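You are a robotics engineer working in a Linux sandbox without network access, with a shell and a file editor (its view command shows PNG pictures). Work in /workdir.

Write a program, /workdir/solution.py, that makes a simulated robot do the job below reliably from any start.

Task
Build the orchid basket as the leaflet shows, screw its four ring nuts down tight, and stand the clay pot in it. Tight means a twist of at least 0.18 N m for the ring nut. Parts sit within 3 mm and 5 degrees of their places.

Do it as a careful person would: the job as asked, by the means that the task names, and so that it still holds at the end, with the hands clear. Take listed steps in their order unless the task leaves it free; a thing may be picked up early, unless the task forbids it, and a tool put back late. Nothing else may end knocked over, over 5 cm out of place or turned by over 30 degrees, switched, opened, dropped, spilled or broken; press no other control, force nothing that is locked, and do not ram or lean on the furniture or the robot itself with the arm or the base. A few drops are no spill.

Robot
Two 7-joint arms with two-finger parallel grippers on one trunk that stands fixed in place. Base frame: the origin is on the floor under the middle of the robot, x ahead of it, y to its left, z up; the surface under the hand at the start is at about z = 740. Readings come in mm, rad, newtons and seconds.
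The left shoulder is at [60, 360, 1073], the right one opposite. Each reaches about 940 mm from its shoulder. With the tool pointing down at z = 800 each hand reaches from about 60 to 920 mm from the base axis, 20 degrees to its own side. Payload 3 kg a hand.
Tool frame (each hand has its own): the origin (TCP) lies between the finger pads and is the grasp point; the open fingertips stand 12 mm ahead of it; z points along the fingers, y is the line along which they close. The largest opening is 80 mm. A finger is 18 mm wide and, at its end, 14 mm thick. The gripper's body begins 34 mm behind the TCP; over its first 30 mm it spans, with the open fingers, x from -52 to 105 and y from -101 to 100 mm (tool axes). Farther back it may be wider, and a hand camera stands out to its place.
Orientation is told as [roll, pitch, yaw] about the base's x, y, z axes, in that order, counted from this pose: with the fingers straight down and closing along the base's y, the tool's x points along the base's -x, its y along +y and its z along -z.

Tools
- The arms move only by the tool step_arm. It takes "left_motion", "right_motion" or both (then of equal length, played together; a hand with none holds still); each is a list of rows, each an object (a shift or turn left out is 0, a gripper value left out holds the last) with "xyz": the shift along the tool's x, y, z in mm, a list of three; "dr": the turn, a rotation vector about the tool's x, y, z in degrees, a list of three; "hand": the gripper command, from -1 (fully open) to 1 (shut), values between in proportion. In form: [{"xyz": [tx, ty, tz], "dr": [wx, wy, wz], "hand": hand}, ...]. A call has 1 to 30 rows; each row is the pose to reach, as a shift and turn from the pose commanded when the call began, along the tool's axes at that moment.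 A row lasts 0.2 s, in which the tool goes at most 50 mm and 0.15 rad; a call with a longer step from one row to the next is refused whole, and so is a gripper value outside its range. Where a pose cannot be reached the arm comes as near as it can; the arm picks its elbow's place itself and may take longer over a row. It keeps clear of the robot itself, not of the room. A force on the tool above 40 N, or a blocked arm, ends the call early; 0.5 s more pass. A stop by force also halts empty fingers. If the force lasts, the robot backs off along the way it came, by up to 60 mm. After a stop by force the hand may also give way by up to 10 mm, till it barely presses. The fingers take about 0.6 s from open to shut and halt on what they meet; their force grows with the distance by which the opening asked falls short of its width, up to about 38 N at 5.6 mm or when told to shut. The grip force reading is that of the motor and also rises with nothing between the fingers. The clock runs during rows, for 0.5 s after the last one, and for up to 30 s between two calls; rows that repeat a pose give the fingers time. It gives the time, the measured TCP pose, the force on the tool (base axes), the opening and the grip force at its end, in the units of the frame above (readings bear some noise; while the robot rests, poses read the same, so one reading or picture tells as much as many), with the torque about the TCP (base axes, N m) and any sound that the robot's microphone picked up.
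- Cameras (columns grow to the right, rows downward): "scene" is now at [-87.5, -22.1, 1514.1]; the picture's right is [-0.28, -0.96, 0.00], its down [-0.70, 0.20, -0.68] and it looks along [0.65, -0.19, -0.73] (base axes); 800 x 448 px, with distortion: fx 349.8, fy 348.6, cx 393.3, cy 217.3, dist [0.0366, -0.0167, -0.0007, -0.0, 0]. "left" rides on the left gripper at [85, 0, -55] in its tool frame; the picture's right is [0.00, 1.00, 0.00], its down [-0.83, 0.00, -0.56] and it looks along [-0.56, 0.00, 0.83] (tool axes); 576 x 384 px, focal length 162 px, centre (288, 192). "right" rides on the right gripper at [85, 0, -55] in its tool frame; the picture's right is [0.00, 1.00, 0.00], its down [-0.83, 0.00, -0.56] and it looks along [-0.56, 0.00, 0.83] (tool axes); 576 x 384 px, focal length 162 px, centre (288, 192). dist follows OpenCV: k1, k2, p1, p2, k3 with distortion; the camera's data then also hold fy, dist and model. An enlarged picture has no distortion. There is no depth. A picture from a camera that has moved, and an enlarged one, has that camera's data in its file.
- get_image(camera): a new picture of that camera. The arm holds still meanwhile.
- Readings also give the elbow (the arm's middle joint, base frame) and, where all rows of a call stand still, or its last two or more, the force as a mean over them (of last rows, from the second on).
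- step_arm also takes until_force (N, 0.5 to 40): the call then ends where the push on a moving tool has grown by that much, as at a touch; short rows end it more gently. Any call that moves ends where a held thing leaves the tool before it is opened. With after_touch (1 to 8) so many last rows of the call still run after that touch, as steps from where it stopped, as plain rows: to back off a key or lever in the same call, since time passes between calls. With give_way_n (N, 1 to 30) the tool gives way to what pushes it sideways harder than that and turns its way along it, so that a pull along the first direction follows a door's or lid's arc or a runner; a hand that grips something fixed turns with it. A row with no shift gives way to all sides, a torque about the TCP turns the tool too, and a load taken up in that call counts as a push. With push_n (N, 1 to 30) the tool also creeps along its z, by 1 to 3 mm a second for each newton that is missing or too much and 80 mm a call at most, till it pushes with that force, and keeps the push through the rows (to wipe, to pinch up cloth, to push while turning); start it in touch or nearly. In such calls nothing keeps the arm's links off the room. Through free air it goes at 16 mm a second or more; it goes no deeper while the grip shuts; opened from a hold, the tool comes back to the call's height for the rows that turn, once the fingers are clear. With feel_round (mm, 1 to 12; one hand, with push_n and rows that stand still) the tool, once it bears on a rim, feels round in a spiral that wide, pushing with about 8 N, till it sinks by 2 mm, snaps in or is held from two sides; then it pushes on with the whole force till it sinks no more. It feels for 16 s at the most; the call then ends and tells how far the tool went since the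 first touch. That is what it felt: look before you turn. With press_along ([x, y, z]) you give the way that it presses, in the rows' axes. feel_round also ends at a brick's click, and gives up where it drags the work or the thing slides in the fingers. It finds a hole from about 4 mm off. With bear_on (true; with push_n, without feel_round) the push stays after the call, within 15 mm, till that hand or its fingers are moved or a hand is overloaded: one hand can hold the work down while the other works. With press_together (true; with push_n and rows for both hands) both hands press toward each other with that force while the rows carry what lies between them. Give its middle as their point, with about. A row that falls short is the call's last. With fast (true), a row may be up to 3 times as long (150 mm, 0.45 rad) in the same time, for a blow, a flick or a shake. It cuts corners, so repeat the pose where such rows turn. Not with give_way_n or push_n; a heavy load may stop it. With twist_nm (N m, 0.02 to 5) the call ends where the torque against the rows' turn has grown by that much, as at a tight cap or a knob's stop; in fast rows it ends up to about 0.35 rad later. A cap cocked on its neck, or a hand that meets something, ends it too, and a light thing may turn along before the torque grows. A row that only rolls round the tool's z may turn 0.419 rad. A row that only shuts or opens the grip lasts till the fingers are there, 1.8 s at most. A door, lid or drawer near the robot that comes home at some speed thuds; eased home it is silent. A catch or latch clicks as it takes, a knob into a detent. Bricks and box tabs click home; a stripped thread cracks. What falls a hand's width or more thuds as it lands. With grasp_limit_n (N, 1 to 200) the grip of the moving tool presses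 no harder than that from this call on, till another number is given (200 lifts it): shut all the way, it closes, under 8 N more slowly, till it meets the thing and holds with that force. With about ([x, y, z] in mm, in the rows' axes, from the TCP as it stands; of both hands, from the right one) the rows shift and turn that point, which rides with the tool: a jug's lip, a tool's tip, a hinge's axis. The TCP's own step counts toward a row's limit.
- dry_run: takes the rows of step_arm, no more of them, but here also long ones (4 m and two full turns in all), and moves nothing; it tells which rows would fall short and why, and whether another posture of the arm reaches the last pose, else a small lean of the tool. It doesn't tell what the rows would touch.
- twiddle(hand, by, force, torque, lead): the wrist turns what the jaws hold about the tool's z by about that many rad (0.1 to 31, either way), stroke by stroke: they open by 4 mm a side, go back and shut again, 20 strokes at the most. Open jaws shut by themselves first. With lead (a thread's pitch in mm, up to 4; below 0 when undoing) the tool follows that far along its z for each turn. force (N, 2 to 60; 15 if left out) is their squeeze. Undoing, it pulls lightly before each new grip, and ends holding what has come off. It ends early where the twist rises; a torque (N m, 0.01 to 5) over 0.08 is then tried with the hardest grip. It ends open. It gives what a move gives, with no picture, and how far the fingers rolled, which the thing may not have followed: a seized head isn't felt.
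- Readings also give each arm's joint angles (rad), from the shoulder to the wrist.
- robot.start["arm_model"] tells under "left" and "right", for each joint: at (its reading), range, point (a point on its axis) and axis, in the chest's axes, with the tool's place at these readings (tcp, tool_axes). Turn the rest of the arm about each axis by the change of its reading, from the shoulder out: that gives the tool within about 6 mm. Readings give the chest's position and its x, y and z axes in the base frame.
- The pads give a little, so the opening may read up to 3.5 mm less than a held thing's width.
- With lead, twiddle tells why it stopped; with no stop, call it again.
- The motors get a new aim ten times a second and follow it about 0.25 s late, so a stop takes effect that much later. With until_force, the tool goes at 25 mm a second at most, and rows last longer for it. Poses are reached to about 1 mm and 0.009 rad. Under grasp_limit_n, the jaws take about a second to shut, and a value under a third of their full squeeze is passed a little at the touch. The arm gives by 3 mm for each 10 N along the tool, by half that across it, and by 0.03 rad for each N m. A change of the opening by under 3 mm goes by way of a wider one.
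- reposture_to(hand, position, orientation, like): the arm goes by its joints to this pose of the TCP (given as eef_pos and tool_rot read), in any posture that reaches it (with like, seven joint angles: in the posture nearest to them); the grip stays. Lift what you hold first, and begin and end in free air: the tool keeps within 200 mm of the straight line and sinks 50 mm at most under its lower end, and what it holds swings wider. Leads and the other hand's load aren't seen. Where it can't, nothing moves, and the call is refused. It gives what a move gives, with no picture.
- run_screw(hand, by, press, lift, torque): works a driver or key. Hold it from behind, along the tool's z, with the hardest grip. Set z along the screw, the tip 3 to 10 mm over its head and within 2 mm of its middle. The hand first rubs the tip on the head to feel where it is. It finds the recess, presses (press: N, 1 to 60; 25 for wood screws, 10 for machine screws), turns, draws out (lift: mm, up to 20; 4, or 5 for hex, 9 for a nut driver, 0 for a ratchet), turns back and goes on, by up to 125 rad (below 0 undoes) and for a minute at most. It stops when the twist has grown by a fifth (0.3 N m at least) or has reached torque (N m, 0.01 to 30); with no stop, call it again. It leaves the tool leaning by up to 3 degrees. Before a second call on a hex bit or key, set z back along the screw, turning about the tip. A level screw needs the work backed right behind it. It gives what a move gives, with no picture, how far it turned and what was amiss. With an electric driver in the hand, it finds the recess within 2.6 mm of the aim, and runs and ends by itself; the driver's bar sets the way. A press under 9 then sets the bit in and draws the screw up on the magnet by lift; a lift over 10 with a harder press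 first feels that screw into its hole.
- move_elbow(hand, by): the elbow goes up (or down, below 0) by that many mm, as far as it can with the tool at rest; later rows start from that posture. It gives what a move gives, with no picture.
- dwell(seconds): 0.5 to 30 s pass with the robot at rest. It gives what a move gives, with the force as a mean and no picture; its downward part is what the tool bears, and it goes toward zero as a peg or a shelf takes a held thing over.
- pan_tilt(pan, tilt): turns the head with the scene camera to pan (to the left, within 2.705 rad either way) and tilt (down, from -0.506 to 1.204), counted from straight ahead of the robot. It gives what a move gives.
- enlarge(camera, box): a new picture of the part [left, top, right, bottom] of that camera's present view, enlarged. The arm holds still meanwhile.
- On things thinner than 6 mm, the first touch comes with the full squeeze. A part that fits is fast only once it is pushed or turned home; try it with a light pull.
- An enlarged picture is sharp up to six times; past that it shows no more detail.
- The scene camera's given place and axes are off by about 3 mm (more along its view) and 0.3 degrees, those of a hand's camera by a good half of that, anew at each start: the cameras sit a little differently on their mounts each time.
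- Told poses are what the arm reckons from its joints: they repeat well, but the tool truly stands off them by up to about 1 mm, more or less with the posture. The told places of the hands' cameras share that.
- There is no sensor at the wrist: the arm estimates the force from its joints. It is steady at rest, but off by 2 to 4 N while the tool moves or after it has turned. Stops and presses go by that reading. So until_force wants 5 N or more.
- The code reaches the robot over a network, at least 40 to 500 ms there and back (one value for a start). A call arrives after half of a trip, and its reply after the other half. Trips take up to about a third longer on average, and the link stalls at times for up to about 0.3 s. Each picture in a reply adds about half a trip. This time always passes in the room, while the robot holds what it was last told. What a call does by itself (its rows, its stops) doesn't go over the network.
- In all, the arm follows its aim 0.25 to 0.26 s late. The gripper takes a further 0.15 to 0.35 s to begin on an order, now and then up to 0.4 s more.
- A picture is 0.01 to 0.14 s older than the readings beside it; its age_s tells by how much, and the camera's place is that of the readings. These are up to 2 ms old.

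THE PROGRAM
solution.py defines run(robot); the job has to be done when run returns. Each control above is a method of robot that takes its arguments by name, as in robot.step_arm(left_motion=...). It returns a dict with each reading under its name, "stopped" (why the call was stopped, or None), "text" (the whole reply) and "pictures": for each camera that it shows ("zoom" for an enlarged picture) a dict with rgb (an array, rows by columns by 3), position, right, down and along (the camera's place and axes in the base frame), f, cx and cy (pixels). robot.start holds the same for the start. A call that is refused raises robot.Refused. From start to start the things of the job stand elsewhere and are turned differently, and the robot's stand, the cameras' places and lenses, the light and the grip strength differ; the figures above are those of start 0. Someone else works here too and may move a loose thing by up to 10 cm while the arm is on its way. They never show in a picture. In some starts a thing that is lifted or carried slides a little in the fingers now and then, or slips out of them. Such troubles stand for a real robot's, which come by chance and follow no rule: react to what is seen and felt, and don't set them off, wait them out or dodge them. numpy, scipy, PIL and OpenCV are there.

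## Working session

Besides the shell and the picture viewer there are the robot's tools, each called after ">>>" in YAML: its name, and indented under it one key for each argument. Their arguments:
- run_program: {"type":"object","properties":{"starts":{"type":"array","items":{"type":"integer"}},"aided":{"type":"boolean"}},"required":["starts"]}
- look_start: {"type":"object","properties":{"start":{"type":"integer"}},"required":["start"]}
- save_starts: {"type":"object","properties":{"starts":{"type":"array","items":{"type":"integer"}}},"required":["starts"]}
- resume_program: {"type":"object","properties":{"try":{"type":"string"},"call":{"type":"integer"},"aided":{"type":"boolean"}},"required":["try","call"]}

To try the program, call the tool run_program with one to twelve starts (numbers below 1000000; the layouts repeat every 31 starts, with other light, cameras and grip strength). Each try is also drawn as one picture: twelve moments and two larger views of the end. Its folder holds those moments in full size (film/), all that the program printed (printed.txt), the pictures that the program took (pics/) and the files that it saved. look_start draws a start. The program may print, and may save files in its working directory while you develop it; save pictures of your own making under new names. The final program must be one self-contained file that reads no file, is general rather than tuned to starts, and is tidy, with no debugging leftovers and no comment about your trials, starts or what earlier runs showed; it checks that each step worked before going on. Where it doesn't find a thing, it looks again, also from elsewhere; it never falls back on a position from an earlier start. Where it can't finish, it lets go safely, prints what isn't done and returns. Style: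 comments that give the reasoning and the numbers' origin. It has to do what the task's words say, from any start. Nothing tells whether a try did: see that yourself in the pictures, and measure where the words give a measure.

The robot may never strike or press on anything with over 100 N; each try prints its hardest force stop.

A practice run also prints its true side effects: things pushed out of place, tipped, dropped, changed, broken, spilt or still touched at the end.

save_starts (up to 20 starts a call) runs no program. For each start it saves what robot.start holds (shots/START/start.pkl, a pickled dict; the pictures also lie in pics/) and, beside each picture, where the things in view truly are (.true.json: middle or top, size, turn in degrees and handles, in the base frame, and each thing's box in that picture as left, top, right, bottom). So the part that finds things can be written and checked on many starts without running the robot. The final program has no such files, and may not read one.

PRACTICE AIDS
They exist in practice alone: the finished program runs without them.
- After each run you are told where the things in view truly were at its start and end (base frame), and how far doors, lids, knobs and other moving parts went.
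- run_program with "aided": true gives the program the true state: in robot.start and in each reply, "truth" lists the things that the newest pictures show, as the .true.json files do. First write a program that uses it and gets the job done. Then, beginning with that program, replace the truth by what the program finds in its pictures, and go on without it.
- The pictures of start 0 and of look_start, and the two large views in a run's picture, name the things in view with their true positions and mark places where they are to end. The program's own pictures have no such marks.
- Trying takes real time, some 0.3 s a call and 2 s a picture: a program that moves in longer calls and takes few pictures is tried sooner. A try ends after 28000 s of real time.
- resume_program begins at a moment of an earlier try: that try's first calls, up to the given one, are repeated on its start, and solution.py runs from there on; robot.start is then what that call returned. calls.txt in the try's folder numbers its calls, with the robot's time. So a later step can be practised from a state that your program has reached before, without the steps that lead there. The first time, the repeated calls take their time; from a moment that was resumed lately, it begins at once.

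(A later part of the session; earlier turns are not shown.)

```bash
cd /workdir/dev; cat src/60_job.py
```

```text
# ---------------------------------------------------------------- the job
# The arm's own torque reading wanders by more than the 0.18 N m asked for, so the
# fingers are the gauge.  A ring pries pads of 18 mm apart at their grip times their
# width, 0.29 N m at 16 N, and then by 0.3 mm for each degree more.
RING_GRIP, PRIED = 16, 1.2
# By its weight the basket holds still against 0.25 N m or so.  With the hand bearing
# on the nut it holds 0.35 N m and more, so a nut that takes it along is tight too.
BEAR_DOWN = 19      # N
DRAGGED = 0.09      # a hand 2 mm off the rod only wags the basket by 0.04
# A nut that has found its rod lets the tip in by 2.3 to 3.3 mm.  It then stands 5.6 mm
# over its seat, and goes down by 1 mm a turn.
ENTERED = 1.8
FREE_RUN = 10.4 * math.pi
AT_RING = TABLE + STACK_TOP + 31    # the fingertips then clear its base at either end
STROKE = -1.75      # the wrist's roll at the start of a half turn
CLEAR_OF_RING = 44  # an opening that passes round a ring of 31 mm
PATIENCE = 14       # so many failed steps in a row end the job


class Job(Hands):
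    """The steps of the leaflet.  Each one checks its result, or raises Trouble."""

    def __init__(self, robot):
        super().__init__(robot)
        self.refused = robot.Refused
        self.sited = False      # whether the basket was carried to its place
        self.slats_seen = 0     # how many slats were seen in their places
        self.turned = {}        # by rod: how far its nut was turned since it was started
        self.down = set()       # rods whose nuts are nearly down
        self.tight = set()      # rods whose nuts are tight
        self.centred = False    # whether the pot was seen in its place
        self.pot_tries = 0      # how often it was set down anew
        self.upset = False      # whether a step has failed since the last survey
        self.shut_in = 0        # how often a part was not to be had

    def look_at_basket(self, arm, span=ON_TABLE['floor']):
        """Measure the basket's place in a picture that also shows what the hand holds."""
        scene = self.scene
        points = apply(scene.basket, corners(ROD_TOP / 2 * UP, (85, 85, ROD_TOP / 2)))
        if arm.part:
            points = np.vstack([points, apply(arm.tool @ arm.held, SHAPES[arm.part.kind].points())])
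        view = arm.look_at(points)
        view.screens += [(raised(scene.basket, FLOOR_TOP), SHAPES['pot'].boxes)] * scene.potted
        frame, quality = fit(view, basket_shape(scene.slats), scene.basket, span)
        if quality < GOOD_FIT:
            raise Trouble('the basket is not where it was')
        scene.basket = frame
        return view

    def site_basket(self):
        """Clear a place that both arms reach, and carry the floor there by a rod."""
        planner = self.planner
        planner.target, blockers = planner.basket_spot()
        for _ in range(12):
            move = next(filter(None, (planner.shift(part, self.arms, depth=depth)
                                      for depth in (0, 2) for part in blockers)), None)
            if move is None:
                break
            if self.carry_out(move) and move.grasp.opening and move.part in blockers:
                blockers.remove(move.part)
        if planner.in_way(grown(work_room(planner.target), -5)):
            raise Trouble('the place for the basket is not clear')
        floor = Part('floor', self.scene.basket)
        others = planner.obstacles(floor)
        for move in planner.moves(floor, 'other', self.arms, others):
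            move.spot = planner.target
            if planner.reaches(move.arm, move.spot @ move.grasp.hold, others) and self.carry_out(move):
                self.scene.basket, planner.target = floor.frame, None
                self.sited = True
                return
        raise Trouble('the basket floor cannot be carried')

    def calibrate(self):
        """A camera sits some mm off its told place.  That shows as twice the shift
        between two sights of the basket with the hand turned half round."""
        arm = next(arm for arm in self.arms[::-1] if arm.camera_error is None)
        x, y, _ = middle = self.scene.basket[:3, 3]
        sights = []
        for turn in (-math.pi / 2, math.pi / 2):
            self.travel(arm, [(tool_at(x, y, HOVER + 10, arm.linkage.easy_yaw(middle) + turn), ())])
            self.look_at_basket(arm, (14, 14, 9, 0, 0, 0.09))
            sights.append(self.scene.basket)
        true = np.append(np.mean(sights, 0)[:2, 3], TABLE)
        error = (sights[1][:3, 3] - true) @ arm.tool[:3, :3]
        self.scene.basket = flat(*true, yaw_of(self.scene.basket))
        if np.linalg.norm(error) > 14 or abs(wrap(yaw_of(sights[0]) - yaw_of(sights[1]))) > 0.03:
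            raise Trouble('the basket moved between two looks')
        arm.camera_error = error

    def add_slat(self):
        scene = self.scene
        layer = len(scene.slats) // 2
        arm = self.fetch(LAYERS[layer])

        def seat(side, flip):
            return scene.basket @ slat_place(layer, side) @ flat(0, 0, 0, flip) @ inverse(arm.held)

        def between_rods(side, flip):
            """From here the camera sees all four rods beside the slat."""
            tool = seat(side, flip)
            lookout = at_height(tool, HOVER + 5)
            lookout[:2, 3] = scene.basket[:2, 3]
            return lookout, between(lookout, at_height(tool, HOVER)) + between(at_height(tool, HOVER), tool)
        choices = [(side, flip) for side in (-1, 1) for flip in FLIPS if (layer, side) not in scene.slats]
        choices.sort(key=lambda choice: abs(arm.linkage.roll(seat(*choice))))
        choice = choices[self.travel(arm, [between_rods(*choice) for choice in choices])]
        for _ in range(3):
            self.find_held(arm, self.look_at_basket(arm))
            # Slid further than this, it would bring the camera or the hand down on a rod.
            if not -28 < arm.held[0, 3] < 1 or abs(arm.held[2, 0]) > 0.06:
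                raise Trouble('the slat has slid in the fingers')
            goal = seat(*choice)
            on_tips = raised(goal, ROD_TOP - 16 * (layer + 1))
            arm.move(raised(on_tips, 25))
            arm.move(raised(on_tips, 7))
            arm.settle()
            # Lower than 39 mm a finger would meet the floor; the slat drops the rest.
            arm.feel(at_height(goal, max(goal[2, 3] - 1, TABLE + 39)))
            if arm.tool[2, 3] < on_tips[2, 3] - 6 or not arm.holds():
                break
            arm.move(at_height(arm.aim, HOVER + 5))
            arm.move(between_rods(*choice)[0])
        else:
            raise Trouble('the slat does not go on the rods')
        scene.parts.remove(arm.part)
        scene.slats.append((layer, choice[0]))
        self.let_go(arm, 27)

    def travel_either(self, options):
        """Travel with the hand that is nearer to the basket, or else with the other one.
        options gives them for an arm.  Gives the arm and the option's number."""
        near, far = sorted(self.arms, key=lambda arm: gap(arm.aim, self.scene.basket))
        try:
            return near, self.travel(near, options(near))
        except NoPath:
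            return far, self.travel(far, options(far))

    def looks_into_basket(self, height):
        """Pictures from over the basket's middle, each from another side."""
        x, y, _ = self.scene.basket[:3, 3]
        for turns in ((0, math.pi), (math.pi, 0.5, -0.5), (0.4, -0.4)):
            arm, _ = self.travel_either(lambda arm: [
                (tool_at(x, y, height, yaw_of(arm.aim @ DOWN) + turn), ()) for turn in turns])
            yield self.look_at_basket(arm)

    def on_slat(self, depth):
        """The tool's two poses between the rods with its tips this far under the last slat's top."""
        place = self.scene.basket @ slat_place(*self.scene.slats[-1])
        return [place @ flat(0, 0, 0, flip) @ tool_at(-9, 0, SLAT[2] + 12 - depth, 0) for flip in FLIPS]

    def press_slat(self):
        """Press on the last slat's place with the shut fingers, which frees it if it sticks
        on its rods.  Gives how far over that place they came to rest."""
        tools = self.on_slat(0)
        arm, number = self.travel_either(lambda _: [from_above(tool) for tool in tools])
        arm.grip(0)
        arm.feel(raised(tools[number], -8), 15)
        height = arm.tool[2, 3] - tools[number][2, 3]
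        arm.move(at_height(arm.aim, HOVER))
        return height

    def check_slat(self):
        """See that the last slat lies right down on its rods, or else feel for it."""
        scene = self.scene
        for view in self.looks_into_basket(HOVER + 5):
            place = scene.basket @ slat_place(*scene.slats[-1])
            frame, quality = fit(view, SLAT_OVER_WOOD, place, (0.7, 0.7, 5, 0, 0.04, 0))
            if quality > GOOD_FIT and abs(frame[2, 3] - place[2, 3]) < 3:
                break
        else:
            height = self.press_slat()
            if height < -5:
                scene.slats.pop()
                raise Trouble('the slat is not on its rods')
            if height > 3:
                raise Trouble('the slat sticks on its rods')
        self.slats_seen += 1

    def rod_tip(self, rod):
        return apply(self.scene.basket, RODS[rod] + ROD_TOP * UP)

    def over_rod(self, arm, rod):
        """The hand over a rod at the start of a half turn, and the poses of that turn."""
        x, y, z = tip = self.rod_tip(rod)
        yaw = arm.linkage.easy_yaw(tip) - STROKE
        high, low = (tool_at(x, y, z + height, yaw) for height in (60, 20))
        return high, [low] + between(low, low @ pose(turn=math.pi * UP), -math.pi)

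    def enter_rod(self, arm, rod):
        """Bring the nut in the hand down over a rod's tip; False if it stays on top."""
        self.look_at_basket(arm)
        view = arm.look_at(apply(arm.tool @ arm.held, SHAPES['nut'].points()), 30)
        self.find_held(arm, view)
        if arm.held[2, 3] > RING_AT + 9 or abs(arm.held[2, 0]) > 0.06:
            raise Trouble('the nut has slid in the fingers')
        # The camera sees the nut aslant, so an error in its height is one sideways too.
        # Touching the tip with the rim of its base gives the height to 0.3 mm.
        tip, nut = self.rod_tip(rod), arm.tool @ arm.held
        on_rim = flat(*tip, yaw_of(nut)) @ pose((0, 6.5, 0)) @ inverse(arm.held)
        arm.move(raised(on_rim, 6))
        if not arm.feel(raised(on_rim, -7), 6) or not arm.holds():
            return False
        ray, error = nut[:3, 3] - view.eye, tip[2] - (arm.tool @ arm.held)[2, 3]
        arm.held[:3, 3] += ray * error / ray[2] @ nut[:3, :3] @ arm.held[:3, :3].T
        on_tip = flat(*tip, yaw_of(nut)) @ inverse(arm.held)
        arm.move(raised(arm.aim, 4))
        arm.move(raised(on_tip, 3))
        arm.settle()
        arm.feel(raised(on_tip, -8), 6)
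        if arm.holds() and on_tip[2, 3] - arm.tool[2, 3] < ENTERED:
            arm.play([{}, {}], push_n=6, feel_round=4)
            arm.aim = arm.tool
        return arm.holds() and ENTERED < on_tip[2, 3] - arm.tool[2, 3] < 6

    def add_nut(self):
        """Set a nut on a rod and give it the half turn that keeps it there."""
        scene = self.scene
        arm = self.fetch('nut')
        if arm.opening > 8:
            raise Trouble('the nut is pinched on edge')
        rods = sorted(set(range(len(RODS))) - set(scene.nuts),
                      key=lambda rod: gap(pose(self.rod_tip(rod)), arm.aim))
        rod = rods[self.travel(arm, [self.over_rod(arm, rod) for rod in rods])]
        for _ in range(3):
            if self.enter_rod(arm, rod):
                break
            if not arm.holds():
                raise Trouble('the nut slipped out of the fingers')
            arm.move(self.over_rod(arm, rod)[0])
        else:
            raise Trouble('the nut does not go on the rod')
        arm.aim = arm.tool
        axis = pose((arm.tool @ arm.held)[:3, 3])
        arm.play(arm.rows([axis @ flat(0, 0, 0, -angle) @ inverse(axis) @ arm.aim
                           for angle in np.linspace(0, math.pi, 24)]), push_n=5)
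        arm.aim = arm.tool
        scene.parts.remove(arm.part)
        scene.nuts.append(rod)
        self.turned[rod] = 0.0
        self.let_go(arm, CLEAR_OF_RING)

    def find_nut(self, rod):
        """Look at the nut on a rod from above; gives the arm that did, and the nut's pose."""
        arm, _ = self.travel_either(lambda arm: [self.over_rod(arm, rod)])
        for turn in (0, 0.8, 0.8):
            if turn:
                arm.roll(turn)
            self.look_at_basket(arm)
            place = pose(self.rod_tip(rod) - 5 * UP)
            view = arm.look_at(apply(place, corners(20 * UP, (25, 25, 30))))
            frame, quality = fit_nut(view, place, 2, 6)
            if quality > GOOD_FIT and gap(frame, place) < 3:
                return arm, frame
        self.scene.nuts.remove(rod)
        self.down.discard(rod)
        raise Trouble('the nut is not on its rod')

    def reach_ring(self, rod):
        """Bring the open fingers down round the ring of a nut.  Gives the arm and the
        angle of its first stroke, which is less by as much as the ring is turned already."""
        arm, nut = self.find_nut(rod)
        high, _ = self.over_rod(arm, rod)
        ahead = (yaw_of(high @ DOWN) - yaw_of(nut) + 0.3) % math.pi - 0.3
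        arm.move(high @ pose(turn=ahead * UP), CLEAR_OF_RING)
        arm.settle()
        if arm.feel(at_height(arm.aim, AT_RING)):
            raise Trouble('the hand met something on its way down to the nut')
        return arm, math.pi - ahead

    def basket_turn(self, arm, rod):
        """Measure how far the basket has turned along with the nut on a rod."""
        scene = self.scene
        view = arm.look_at(apply(scene.basket, corners(STACK_TOP * UP, (85, 85, 20))))
        before, shape, axis = scene.basket, basket_shape(scene.slats), pose(RODS[rod])
        best = (before, 0)
        for turn in np.arange(22) * -0.15:
            guess = before @ axis @ flat(0, 0, 0, turn) @ inverse(axis)
            best = max(best, fit(view, shape, guess, (9, 9, 0, 0, 0, 0.09)), key=lambda r: r[1])
            if best[1] > GOOD_FIT + 0.1 or best[1] > GOOD_FIT - 0.05 and turn < -0.5:
                break
        if best[1] < GOOD_FIT - 0.1:    # from so close, many of its edges are dark on dark
            raise Trouble('the basket is not where it was')
        scene.basket = best[0]
        return wrap(yaw_of(before) - yaw_of(scene.basket) - 2) + 2

    def run_down(self):
        """Run a nut down in half turns, as far as it is sure to go freely."""
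        rod = next(rod for rod in self.scene.nuts if rod not in self.down)
        arm, angle = self.reach_ring(rod)
        back = 0
        while self.turned[rod] < FREE_RUN - 0.5:
            angle = min(angle, FREE_RUN - self.turned[rod])
            self.turned[rod] += angle
            arm.ratchet(CLEAR_OF_RING, back, angle)
            if not 3 < arm.opening < 10:
                raise Trouble('the fingers did not close on the ring')
            if self.basket_turn(arm, rod) > DRAGGED:
                break
            back = angle = math.pi
        self.down.add(rod)
        self.let_go(arm, CLEAR_OF_RING)

    def turn_home(self, arm, rod, angle):
        """One stroke in small steps, bearing down on the nut.  True once the nut pries
        the fingers apart or takes the basket along."""
        arm.grip(0, RING_GRIP)
        if not 3 < arm.opening < 10:
            raise Trouble('the fingers did not close on the ring')
        pried = min(arm.opening, 6) + PRIED
        count, dragged = math.ceil(angle / 0.2), 0.0
        for steps_left in range(count)[::-1]:
            arm.bear_down(BEAR_DOWN)
            arm.roll(angle / count)
            self.turned[rod] += angle / count
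            if arm.opening > pried + 5:     # more than one step can pry them
                raise Trouble('the fingers lost the ring')
            if steps_left % 2 == 0 and arm.opening < pried:
                dragged += self.basket_turn(arm, rod)
            if arm.opening >= pried or dragged > DRAGGED:
                return True
        return False

    def tighten(self):
        """Screw a nut tight.  Going crosswise, the basket's slips cancel in part."""
        rod = next(rod for rod in (0, 2, 1, 3) if rod not in self.tight)
        arm, angle = self.reach_ring(rod)
        for _ in range(14):
            tight = self.turn_home(arm, rod, angle)
            arm.strain([at_height(arm.aim, arm.tool[2, 3])])
            arm.grip(CLEAR_OF_RING)
            if tight:
                break
            arm.move(at_height(arm.aim, AT_RING))
            arm.roll(-math.pi)
            angle = math.pi
        else:
            raise Trouble('the nut does not come tight')
        arm.move(at_height(arm.aim, HOVER + 15), 80)
        self.basket_turn(arm, rod)
        if self.turned[rod] < FREE_RUN - 2 * math.pi:
            raise Trouble('the nut binds above its seat')
        self.tight.add(rod)

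    def pot_seat(self, hold, side):
        """The tool's pose with the pot in its place and the fingers over a pale side,
        which is the lower one."""
        around = math.atan2(hold[1, 3], hold[0, 3])
        return self.scene.basket @ flat(0, 0, FLOOR_TOP, side * math.pi / 2 - around) @ hold

    def seat_pot(self, arm):
        scene, roll = self.scene, arm.linkage.roll
        rise = STACK_TOP + NUT_HEIGHT + 20 - FLOOR_TOP      # the foot then clears the nuts
        seats = {side: self.pot_seat(inverse(arm.held), side) for side in (-1, 1)}
        sides = sorted(seats, key=lambda side: abs(roll(seats[side]) - roll(arm.aim)))
        side = sides[self.travel(arm, [from_above(seats[side], seats[side][2, 3] + rise) for side in sides])]
        self.find_held(arm, self.look_at_basket(arm))
        seat = self.pot_seat(inverse(arm.held), side)
        arm.move(raised(seat, rise - 10))
        arm.settle()
        arm.feel(raised(seat, -3))
        if arm.holds() and arm.tool[2, 3] > seat[2, 3] + 5:
            raise Trouble('the pot did not come down on the floor')
        scene.parts.remove(arm.part)
        scene.potted = True
        self.let_go(arm, 24)

    def add_pot(self):
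        self.seat_pot(self.fetch('pot'))

    def centre_pot(self):
        """See that the pot stands in the middle, to 2 mm as the fit is good to 1 mm.  If it
        does not, take it up and set it down anew."""
        scene = self.scene
        for view in self.looks_into_basket(HOVER + 70):
            view.screens.pop()
            place = raised(scene.basket, FLOOR_TOP)
            frame, quality = fit(view, SHAPES['pot'], place, (12, 12, 0, 0, 0, 0))
            if quality > GOOD_FIT:
                break
        else:
            scene.potted = False
            raise Trouble('the pot is not in the basket')
        self.centred = gap(frame, place) < 2
        if self.centred:
            return
        self.pot_tries += 1
        choices = [(grasp, pose((frame - place)[:3, 3]) @ self.pot_seat(grasp.hold, side))
                   for grasp in (pot_grasp(0, flip) for flip in FLIPS) for side in (-1, 1)]
        arm, number = self.travel_either(lambda _: [from_above(tool, HOVER + 20) for _, tool in choices])
        grasp, tool = choices[number]
        arm.move(raised(tool, 30), grasp.opening)
        arm.settle()
        if arm.feel(tool):
            raise Trouble('the hand met something on its way down to the pot')
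        self.take(Move(arm, Part('pot', tool @ inverse(grasp.hold)), grasp))
        scene.potted = False
        scene.parts.append(arm.part)
        self.seat_pot(arm)

    def draw_basket(self, pulls):
        """Slide the basket by the first possible pull.  Held by the top 7 mm of its last
        slat it cannot turn, and the hand stays over the nuts."""
        def option(tool, pull):
            hover, down = from_above(tool, HOVER + 15)
            return hover, down + between(tool, pose(pull) @ tool)
        choices = list(itertools.product(pulls[:8], range(len(FLIPS))))
        arm, number = self.travel_either(
            lambda _: [option(self.on_slat(7)[flip], pull) for pull, flip in choices])
        pull, flip = choices[number]
        self.look_at_basket(arm)
        tool = self.on_slat(7)[flip]
        arm.move(at_height(tool, HOVER), 27)
        arm.settle()
        if arm.feel(tool):
            raise Trouble('the hand met something on its way down to the basket')
        arm.grip(0)
        shifts = np.linspace(0 * pull, pull, math.ceil(np.linalg.norm(pull) / 8))
        arm.strain([pose(shift) @ arm.aim for shift in shifts])
        self.let_go(arm, 27)

    def make_room(self):
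        """A part that is not to be had may have fallen close beside the basket, or half under it."""
        scene = self.scene
        beside = [part for part in scene.parts if gap(part.frame, scene.basket) < 190]
        if scene.slats and (beside or not scene.complete()):
            self.draw_basket(self.planner.retreats(beside))

    def recover(self):
        """After a failed step nothing is taken for granted."""
        self.free_hands()
        if self.shut_in > 1:
            self.shut_in = 0
            self.make_room()
        before = self.scene.basket
        self.survey()
        if self.sited and not self.scene.slats and gap(before, self.scene.basket) > 30:
            self.sited = False
        self.upset = False

    def next_step(self):
        scene = self.scene
        if self.upset:
            return self.recover
        if scene.basket is None:
            return self.survey
        if not self.sited:
            return self.site_basket
        if any(arm.camera_error is None for arm in self.arms):
            return self.calibrate
        if self.slats_seen < len(scene.slats):
            return self.check_slat
        if len(scene.slats) < 2 * len(LAYERS):
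            return self.add_slat
        if len(self.down) < len(scene.nuts):
            return self.run_down
        if len(scene.nuts) < len(RODS):
            return self.add_nut
        if len(self.tight) < len(RODS):
            return self.tighten
        if not scene.potted:
            return self.add_pot
        return None if self.centred or self.pot_tries > 4 else self.centre_pot

    def work(self):
        """Go on while there is progress: a failure uses up what four good steps earn."""
        patience = PATIENCE
        while patience > 0 and self.next_step():
            try:
                self.next_step()()
                patience = min(patience + 0.25, PATIENCE)
            except (Trouble, self.refused) as trouble:
                print('Trying again:', trouble)
                patience -= 1
                self.upset = True
                self.shut_in += isinstance(trouble, NoGrasp)
        self.finish()

    def finish(self):
        """Let go, take the hands clear, and tell what is not done."""
        for step in (self.free_hands, self.unload, *(functools.partial(self.park, arm) for arm in self.arms)):
            try:
                step()
            except (Trouble, self.refused) as trouble:
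                print('While clearing away:', trouble)
        missing = {'slats to put on': 2 * len(LAYERS) - self.slats_seen,
                   'nuts to screw tight': len(RODS) - len(self.tight),
                   'pot to stand in the middle': 1 - self.centred}
        undone = [f'{count} {what}' for what, count in missing.items() if count]
        print('Not done: ' + ', '.join(undone) if undone else 'The basket is built.')


def run(robot):
    Job(robot).work()
```

```bash
cd /workdir/dev; export OMP_NUM_THREADS=1 OPENBLAS_NUM_THREADS=1; cat fake.py; time python fake.py 2>&1 | tail -40
```

```text
"""The job's own code on an ideal robot with ideal eyes: finds slips of the pen and planning failures."""
import sys, pickle, time, traceback, glob
src = ''.join(open(f).read() for f in sorted(glob.glob('/workdir/dev/src/*.py')))
exec(compile(src, 'src', 'exec'))
def load(p): return pickle.load(open(p, 'rb'))
class Refused(Exception): pass
import inspect, textwrap
exec(textwrap.dedent(src[src.index('    def step(self, joints, goal)'):src.index('    def follow(self')]).replace('> 0.75', '> 0.6').replace('> 0.15 else', '> 0.05 else').replace('def step', 'def loose_step'))
def loose_follow(L, q, poses):
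    out = []
    for g in poses:
        q = loose_step(L, q, g)
        if q is None: return None
        out.append(q)
    return out
class Fake:
    Refused = Refused
    def __init__(s, l):
        s.start = load(f'/workdir/shots/{l}/start.pkl'); s.state = dict(s.start); s.n = 0; s.t = 0; s.cmd = {}; s.log = []
    def put(s, side, T, q):
        s.state[side + '_eef_pos'] = T[:3, 3].tolist(); s.state[side + '_tool_rot'] = Rotation.from_matrix((T @ DOWN)[:3, :3]).as_euler('xyz').tolist(); s.state[side + '_joint angles'] = list(q); s.cmd[side] = T
    def step_arm(s, left_motion=None, right_motion=None, **k):
        side = 'left' if left_motion else 'right'; rows = left_motion or right_motion; arm = next(a for a in s.job.arms if a.side == side)
        assert 1 <= len(rows) <= 30
        T0 = s.cmd.get(side, arm.tool); poses = [T0 @ pose(r.get('xyz', (0, 0, 0)), np.radians(r.get('dr', (0, 0, 0)))) for r in rows]
        for a, b in zip([T0] + poses, poses):
            d = inverse(a) @ b; t = turn_of(d); assert np.linalg.norm(d[:3, 3]) <= 50
            assert np.linalg.norm(t) <= .15 or (np.linalg.norm(t) <= .419 and np.linalg.norm(d[:3, 3]) < .01 and np.linalg.norm(t[:2]) < 1e-3), t
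        if traceback.extract_stack()[-5].name == 'set_down' and 'until_force' in k: poses = poses[:-1] + [raised(poses[-1], 13)]
        if k.get('until_force') == 6: poses = [raised(poses[-1], 7 if poses[-1][2, 3] > 864.7 else 4.5)]
        arm.linkage.limits += (-.13, .13); q = loose_follow(arm.linkage, arm.joints, poses); arm.linkage.limits -= (-.13, .13)
        if q is None: raise Refused(f'cannot follow {side[0]} {arm.joints.round(2)} {T0[:3,3].round()} {poses[-1][:3,3].round()} {traceback.extract_stack()[-5].name} {traceback.extract_stack()[-4].name} {traceback.extract_stack()[-3].name}')
        s.put(side, poses[-1], q[-1]); s.n += 1; s.t += .2 * len(rows) + .6
        for r in rows:
            if 'hand' in r:
                assert -1 <= r['hand'] <= 1
                s.state[side + '_opening'] = max(40 * (1 - r['hand']), s.width if r['hand'] == 1 else 0)
        s.state[side + '_ft_force'] = [0, 0, 22 if poses[-1][2, 3] < 860 else 0]
        if s.job.turned and s.state[side + '_opening'] == 5.8 and any(abs(poses[-1][:3, 3] - s.job.rod_tip(r))[:2].max() < 3 and t > 11 * math.pi for r, t in s.job.turned.items()): s.state[side + '_opening'] = 7.5
        return dict(s.state, stopped='touch' if k.get('until_force') and s.touch or k.get('until_force') == 6 else None)
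    def reposture_to(s, hand, position, orientation, like):
        s.state[hand + '_joint angles'] = like; s.n += 1; s.t += 2; return dict(s.state, stopped=None)
class V:
    eye = np.array([0, 0, 2000.])
    def __init__(s): s.screens = [0, 0]
    def shows(s, p): return np.zeros(3)
import os; FALL = os.environ.get('FALL')
def one(l):
    R = Fake(l); R.width = 5.8; R.touch = False; J = Job(R); R.job = J; out = []
    d = load(f'/workdir/v/sc{l}.pkl')
    def survey(self):
        if self.scene.basket is None: self.scene.__dict__.update(d); self.scene.parts = [Part(k, f) for k, f in self.scene.parts]
    Hands.survey = survey; Arm.look_at = lambda *a: V(); Hands.look_round = lambda *a: None; Hands.find_held = lambda *a: None
    G = globals(); n = [0]
    def ffit(view, shape, frame, span):
        if shape is SHAPES['pot'] and not n[0]: n[0] = 1; return pose((3, 0, 0)) @ frame, .8
        if shape is SLAT_OVER_WOOD and len(J.scene.slats) in (1, 6): return frame, .3
        return frame, .8
    G['fit'] = ffit; G['fit_nut'] = lambda v, f, *a: (f @ flat(0, 0, 0, np.random.rand() * 3), .8)
    take, draw, press = Hands.take, Hands.draw, Job.press_slat
    def take2(self, m, *a):
        R.width = 17 if m.part.is_slat() else 30 if m.part.kind == 'fallen nut' else 5.8; out.append(m.part.kind.replace('fallen ', 'F')[:2] + m.arm.side[0] + ('' if m.spot is None else '*')); take(self, m, *a); 
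    def draw2(self, m):
        R.touch = True; out.append('DRAG')
        try: draw(self, m)
        finally: R.touch = False
    J.take = lambda m, *a: take2(J, m, *a); J.draw = lambda m: draw2(J, m); J.press_slat = lambda: press(J) * 0
    def roll2(m):
        R.touch = True; out.append('ROLL')
        try: Hands.roll_over(J, m)
        finally: R.touch = False
        m.part.kind = m.part.sort(); m.part.frame = m.part.frame @ pose((0, 17 * m.grasp.across, -1))
    def stand2(arm):
        p = arm.part; t = time.time(); Hands.stand_up(J, arm); out.append(f'STAND{arm.side[0]}{p.frame[:2, 3].round()}{time.time() - t:.0f}s')
    follow = J.follow
    def follow2(arm, route):
        if arm.part and J.scene.slats:
            P = [arm.aim] + [at for _, leg in route for at in leg]; P = np.array([(a + (b - a) * t) @ arm.held for a, b in zip(P, P[1:]) for t in (0, .25, .5, .75)])
            if arm.part.sort() == 'nut':
                c = np.abs(apply(inverse(J.scene.basket), P[:, :3, 3])[:, :2]).max(1).min()
                if c < 60: out.append(f'OVER{c:.0f}')
            if arm.part.kind == 'pot': out.append(f'pot{np.mean(P[:, 2, 3] < TABLE + 30):.1f}/{len(P) // 4}')
        return follow(arm, route)
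    J.follow = follow2
    J.roll_over, J.stand_up = roll2, stand2
    fetch = J.fetch; rng = np.random.default_rng(l); done = set()
    def fetch2(kind):
        S = J.scene
        if FALL and kind != 'pot' and kind not in done and len(S.loose(kind)) == 1:
            done.add(kind); p = S.loose(kind)[0]; p.kind = FALLEN + kind
            while True:
                p.frame = flat(*(S.basket[:2, 3] + rng.uniform(-1, 1, 2) * (170 if kind == 'nut' else 230)), TABLE + RESTING[p.kind], rng.uniform(-3.14, 3.14))
                if clearance(p.solids(), J.planner.obstacles(p) + [basket_solid(S.basket)]) > 2 and p.frame[0, 3] > S.front + 30: break
            out.append(f'<{kind} {clearance(p.solids(), [basket_solid(S.basket)]):.0f}>')
        return fetch(kind)
    J.fetch = fetch2
    G['print'] = lambda *a: out.append('[' + ' '.join(map(str, a))[:150] + ']')
    t = time.time()
    try: J.work()
    except Exception: out.append(traceback.format_exc())
    del G['print']
    b = J.scene.basket; room = clearance([(b @ flat(0, 0, 20, a), (150, 30, 20)) for a in np.arange(8) * math.pi / 8], J.planner.room())
    return f'{l} {b[:2, 3].round()} room {room:.0f} front {b[0, 3] - J.scene.front:.0f} calls {R.n} t {R.t:.0f} cpu {time.time() - t:.0f} ' + ' '.join(o for i, o in enumerate(out) if (len(o) != 3 or o[0] == 'F') and not (o[0] == '[' and o in out[:i]))
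if __name__ == '__main__':
    import multiprocessing as mp
    with mp.Pool(2) as p:
        for r in p.imap(one, [int(a) for a in sys.argv[1:]] or range(31)): print(r, flush=True)
0 [430. -75.] room 60 front 145 calls 546 t 844 cpu 7 dar* nur* nul* nur* flr* dal* DRAG pot0.6/22 pot0.0/4 [The basket is built.]
1 [490.  75.] room 60 front 159 calls 538 t 838 cpu 6 dal* dal* nul* flr* par* dal* dal* pot0.6/22 pot0.0/4 [The basket is built.]
2 [430.   0.] room 60 front 145 calls 568 t 889 cpu 11 nur* nur* dar* flr* par* DRAG DRAG dal* pot0.7/34 pot0.0/4 [The basket is built.]
3 [520. -15.] room 60 front 237 calls 533 t 848 cpu 12 dal* nur* flr* par* par* pot0.3/15 pot0.0/4 [The basket is built.]
4 [520. -60.] room 60 front 237 calls 529 t 834 cpu 10 nur* par* nul* flr* DRAG DRAG nur* pot0.7/33 pot0.0/4 [The basket is built.]
5 [490.   0.] room 60 front 206 calls 544 t 852 cpu 8 dal* dal* flr* por* pot0.0/9 DRAG dal* nul* nur* pot0.7/33 pot0.0/4 [The basket is built.]
6 [475. 120.] room 60 front 191 calls 504 t 793 cpu 5 dal* flr* par* dal* DRAG pot0.4/18 pot0.0/4 [The basket is built.]
7 [460. -45.] room 60 front 177 calls 534 t 834 cpu 5 nur* nur* flr* DRAG pot0.7/33 pot0.0/4 [The basket is built.]
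8 [520. -60.] room 60 front 235 calls 531 t 823 cpu 8 nul* nur* flr* par* dal* dal* pot0.7/35 pot0.0/4 [The basket is built.]
9 [445.  45.] room 60 front 162 calls 524 t 832 cpu 12 dar* flr* par* dal* dal* nur* pot0.7/37 pot0.0/4 [The basket is built.]
10 [445. -15.] room 60 front 161 calls 561 t 856 cpu 12 nur* dal* dal* flr* par* DRAG DRAG nur* pot0.5/20 pot0.0/4 [The basket is built.]
11 [505. -30.] room 60 front 222 calls 515 t 808 cpu 6 nul* flr* DRAG par* dal* nul* pot0.7/34 pot0.0/4 [The basket is built.]
12 [460. 120.] room 25 front 176 calls 538 t 852 cpu 16 dar* dal* flr* par* DRAG nur* pot0.7/34 pot0.0/4 [The basket is built.]
13 [460.  45.] room 54 front 175 calls 519 t 823 cpu 6 dal* flr* par* par* DRAG pot0.7/34 pot0.0/4 [The basket is built.]
14 [595. -45.] room 60 front 313 calls 529 t 805 cpu 11 nur* nur* flr* par* DRAG nur* pot0.7/34 pot0.0/4 [The basket is built.]
15 [475.  45.] room 60 front 192 calls 532 t 823 cpu 5 dar* nul* nul* flr* par* par* dal* pot0.4/17 pot0.0/4 [The basket is built.]
16 [415.  60.] room 60 front 131 calls 538 t 837 cpu 8 nur* flr* par* DRAG dal* pot0.7/33 pot0.0/4 [The basket is built.]
17 [430. -15.] room 60 front 147 calls 556 t 877 cpu 5 dar* dar* flr* par* DRAG DRAG nur* pot0.7/33 pot0.0/4 [The basket is built.]
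18 [520.  30.] room 60 front 239 calls 518 t 820 cpu 5 dar* dal* flr* DRAG nul* pot0.7/31 pot0.0/4 [The basket is built.]
19 [475. -30.] room 60 front 192 calls 527 t 803 cpu 6 nul* nur* flr* DRAG DRAG nul* pot0.6/22 pot0.0/4 [The basket is built.]
20 [460.   0.] room 60 front 176 calls 530 t 819 cpu 5 dal* dar* flr* dal* nur* nur* pot0.7/31 pot0.0/4 [The basket is built.]
21 [520. -30.] room 60 front 236 calls 551 t 837 cpu 12 pal* nul* flr* DRAG par* par* dal* nur* pot0.3/15 pot0.0/4 [The basket is built.]
22 [490.   0.] room 60 front 208 calls 510 t 797 cpu 5 dal* dal* flr* par* dal* pot0.7/33 pot0.0/4 [The basket is built.]
23 [415. -60.] room 60 front 132 calls 524 t 837 cpu 6 dal* flr* par* par* DRAG dal* DRAG nur* pot0.2/14 pot0.0/4 [The basket is built.]
24 [475. 120.] room 60 front 146 calls 517 t 842 cpu 5 dal* nur* flr* DRAG dal* DRAG OVER6 pot0.4/36 pot0.0/4 [The basket is built.]
25 [445. -15.] room 60 front 163 calls 542 t 839 cpu 11 dal* flr* par* par* par* dal* nur* nur* pot0.3/16 pot0.0/4 [The basket is built.]
26 [ 550. -105.] room 60 front 267 calls 564 t 878 cpu 10 dal* nul* dal* nur* flr* par* par* dar* dal* nur* pot0.4/17 pot0.0/4 [The basket is built.]
27 [475.   0.] room 60 front 190 calls 530 t 807 cpu 5 dal* dal* flr* par* par* dal* dal* pot0.6/21 pot0.0/4 [The basket is built.]
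28 [475. 120.] room 55 front 143 calls 517 t 821 cpu 9 nul* flr* dal* par* dal* DRAG pot0.5/23 pot0.0/4 [The basket is built.]
29 [475.  90.] room 57 front 191 calls 545 t 857 cpu 8 dal* nur* flr* par* par* DRAG pot0.5/20 pot0.0/4 [The basket is built.]
30 [445. -15.] room 60 front 162 calls 519 t 821 cpu 6 nul* nur* flr* par* DRAG DRAG nur* pot0.3/16 pot0.0/4 [The basket is built.]
real	2m5.679s
user	4m2.019s
sys	0m1.375s
```

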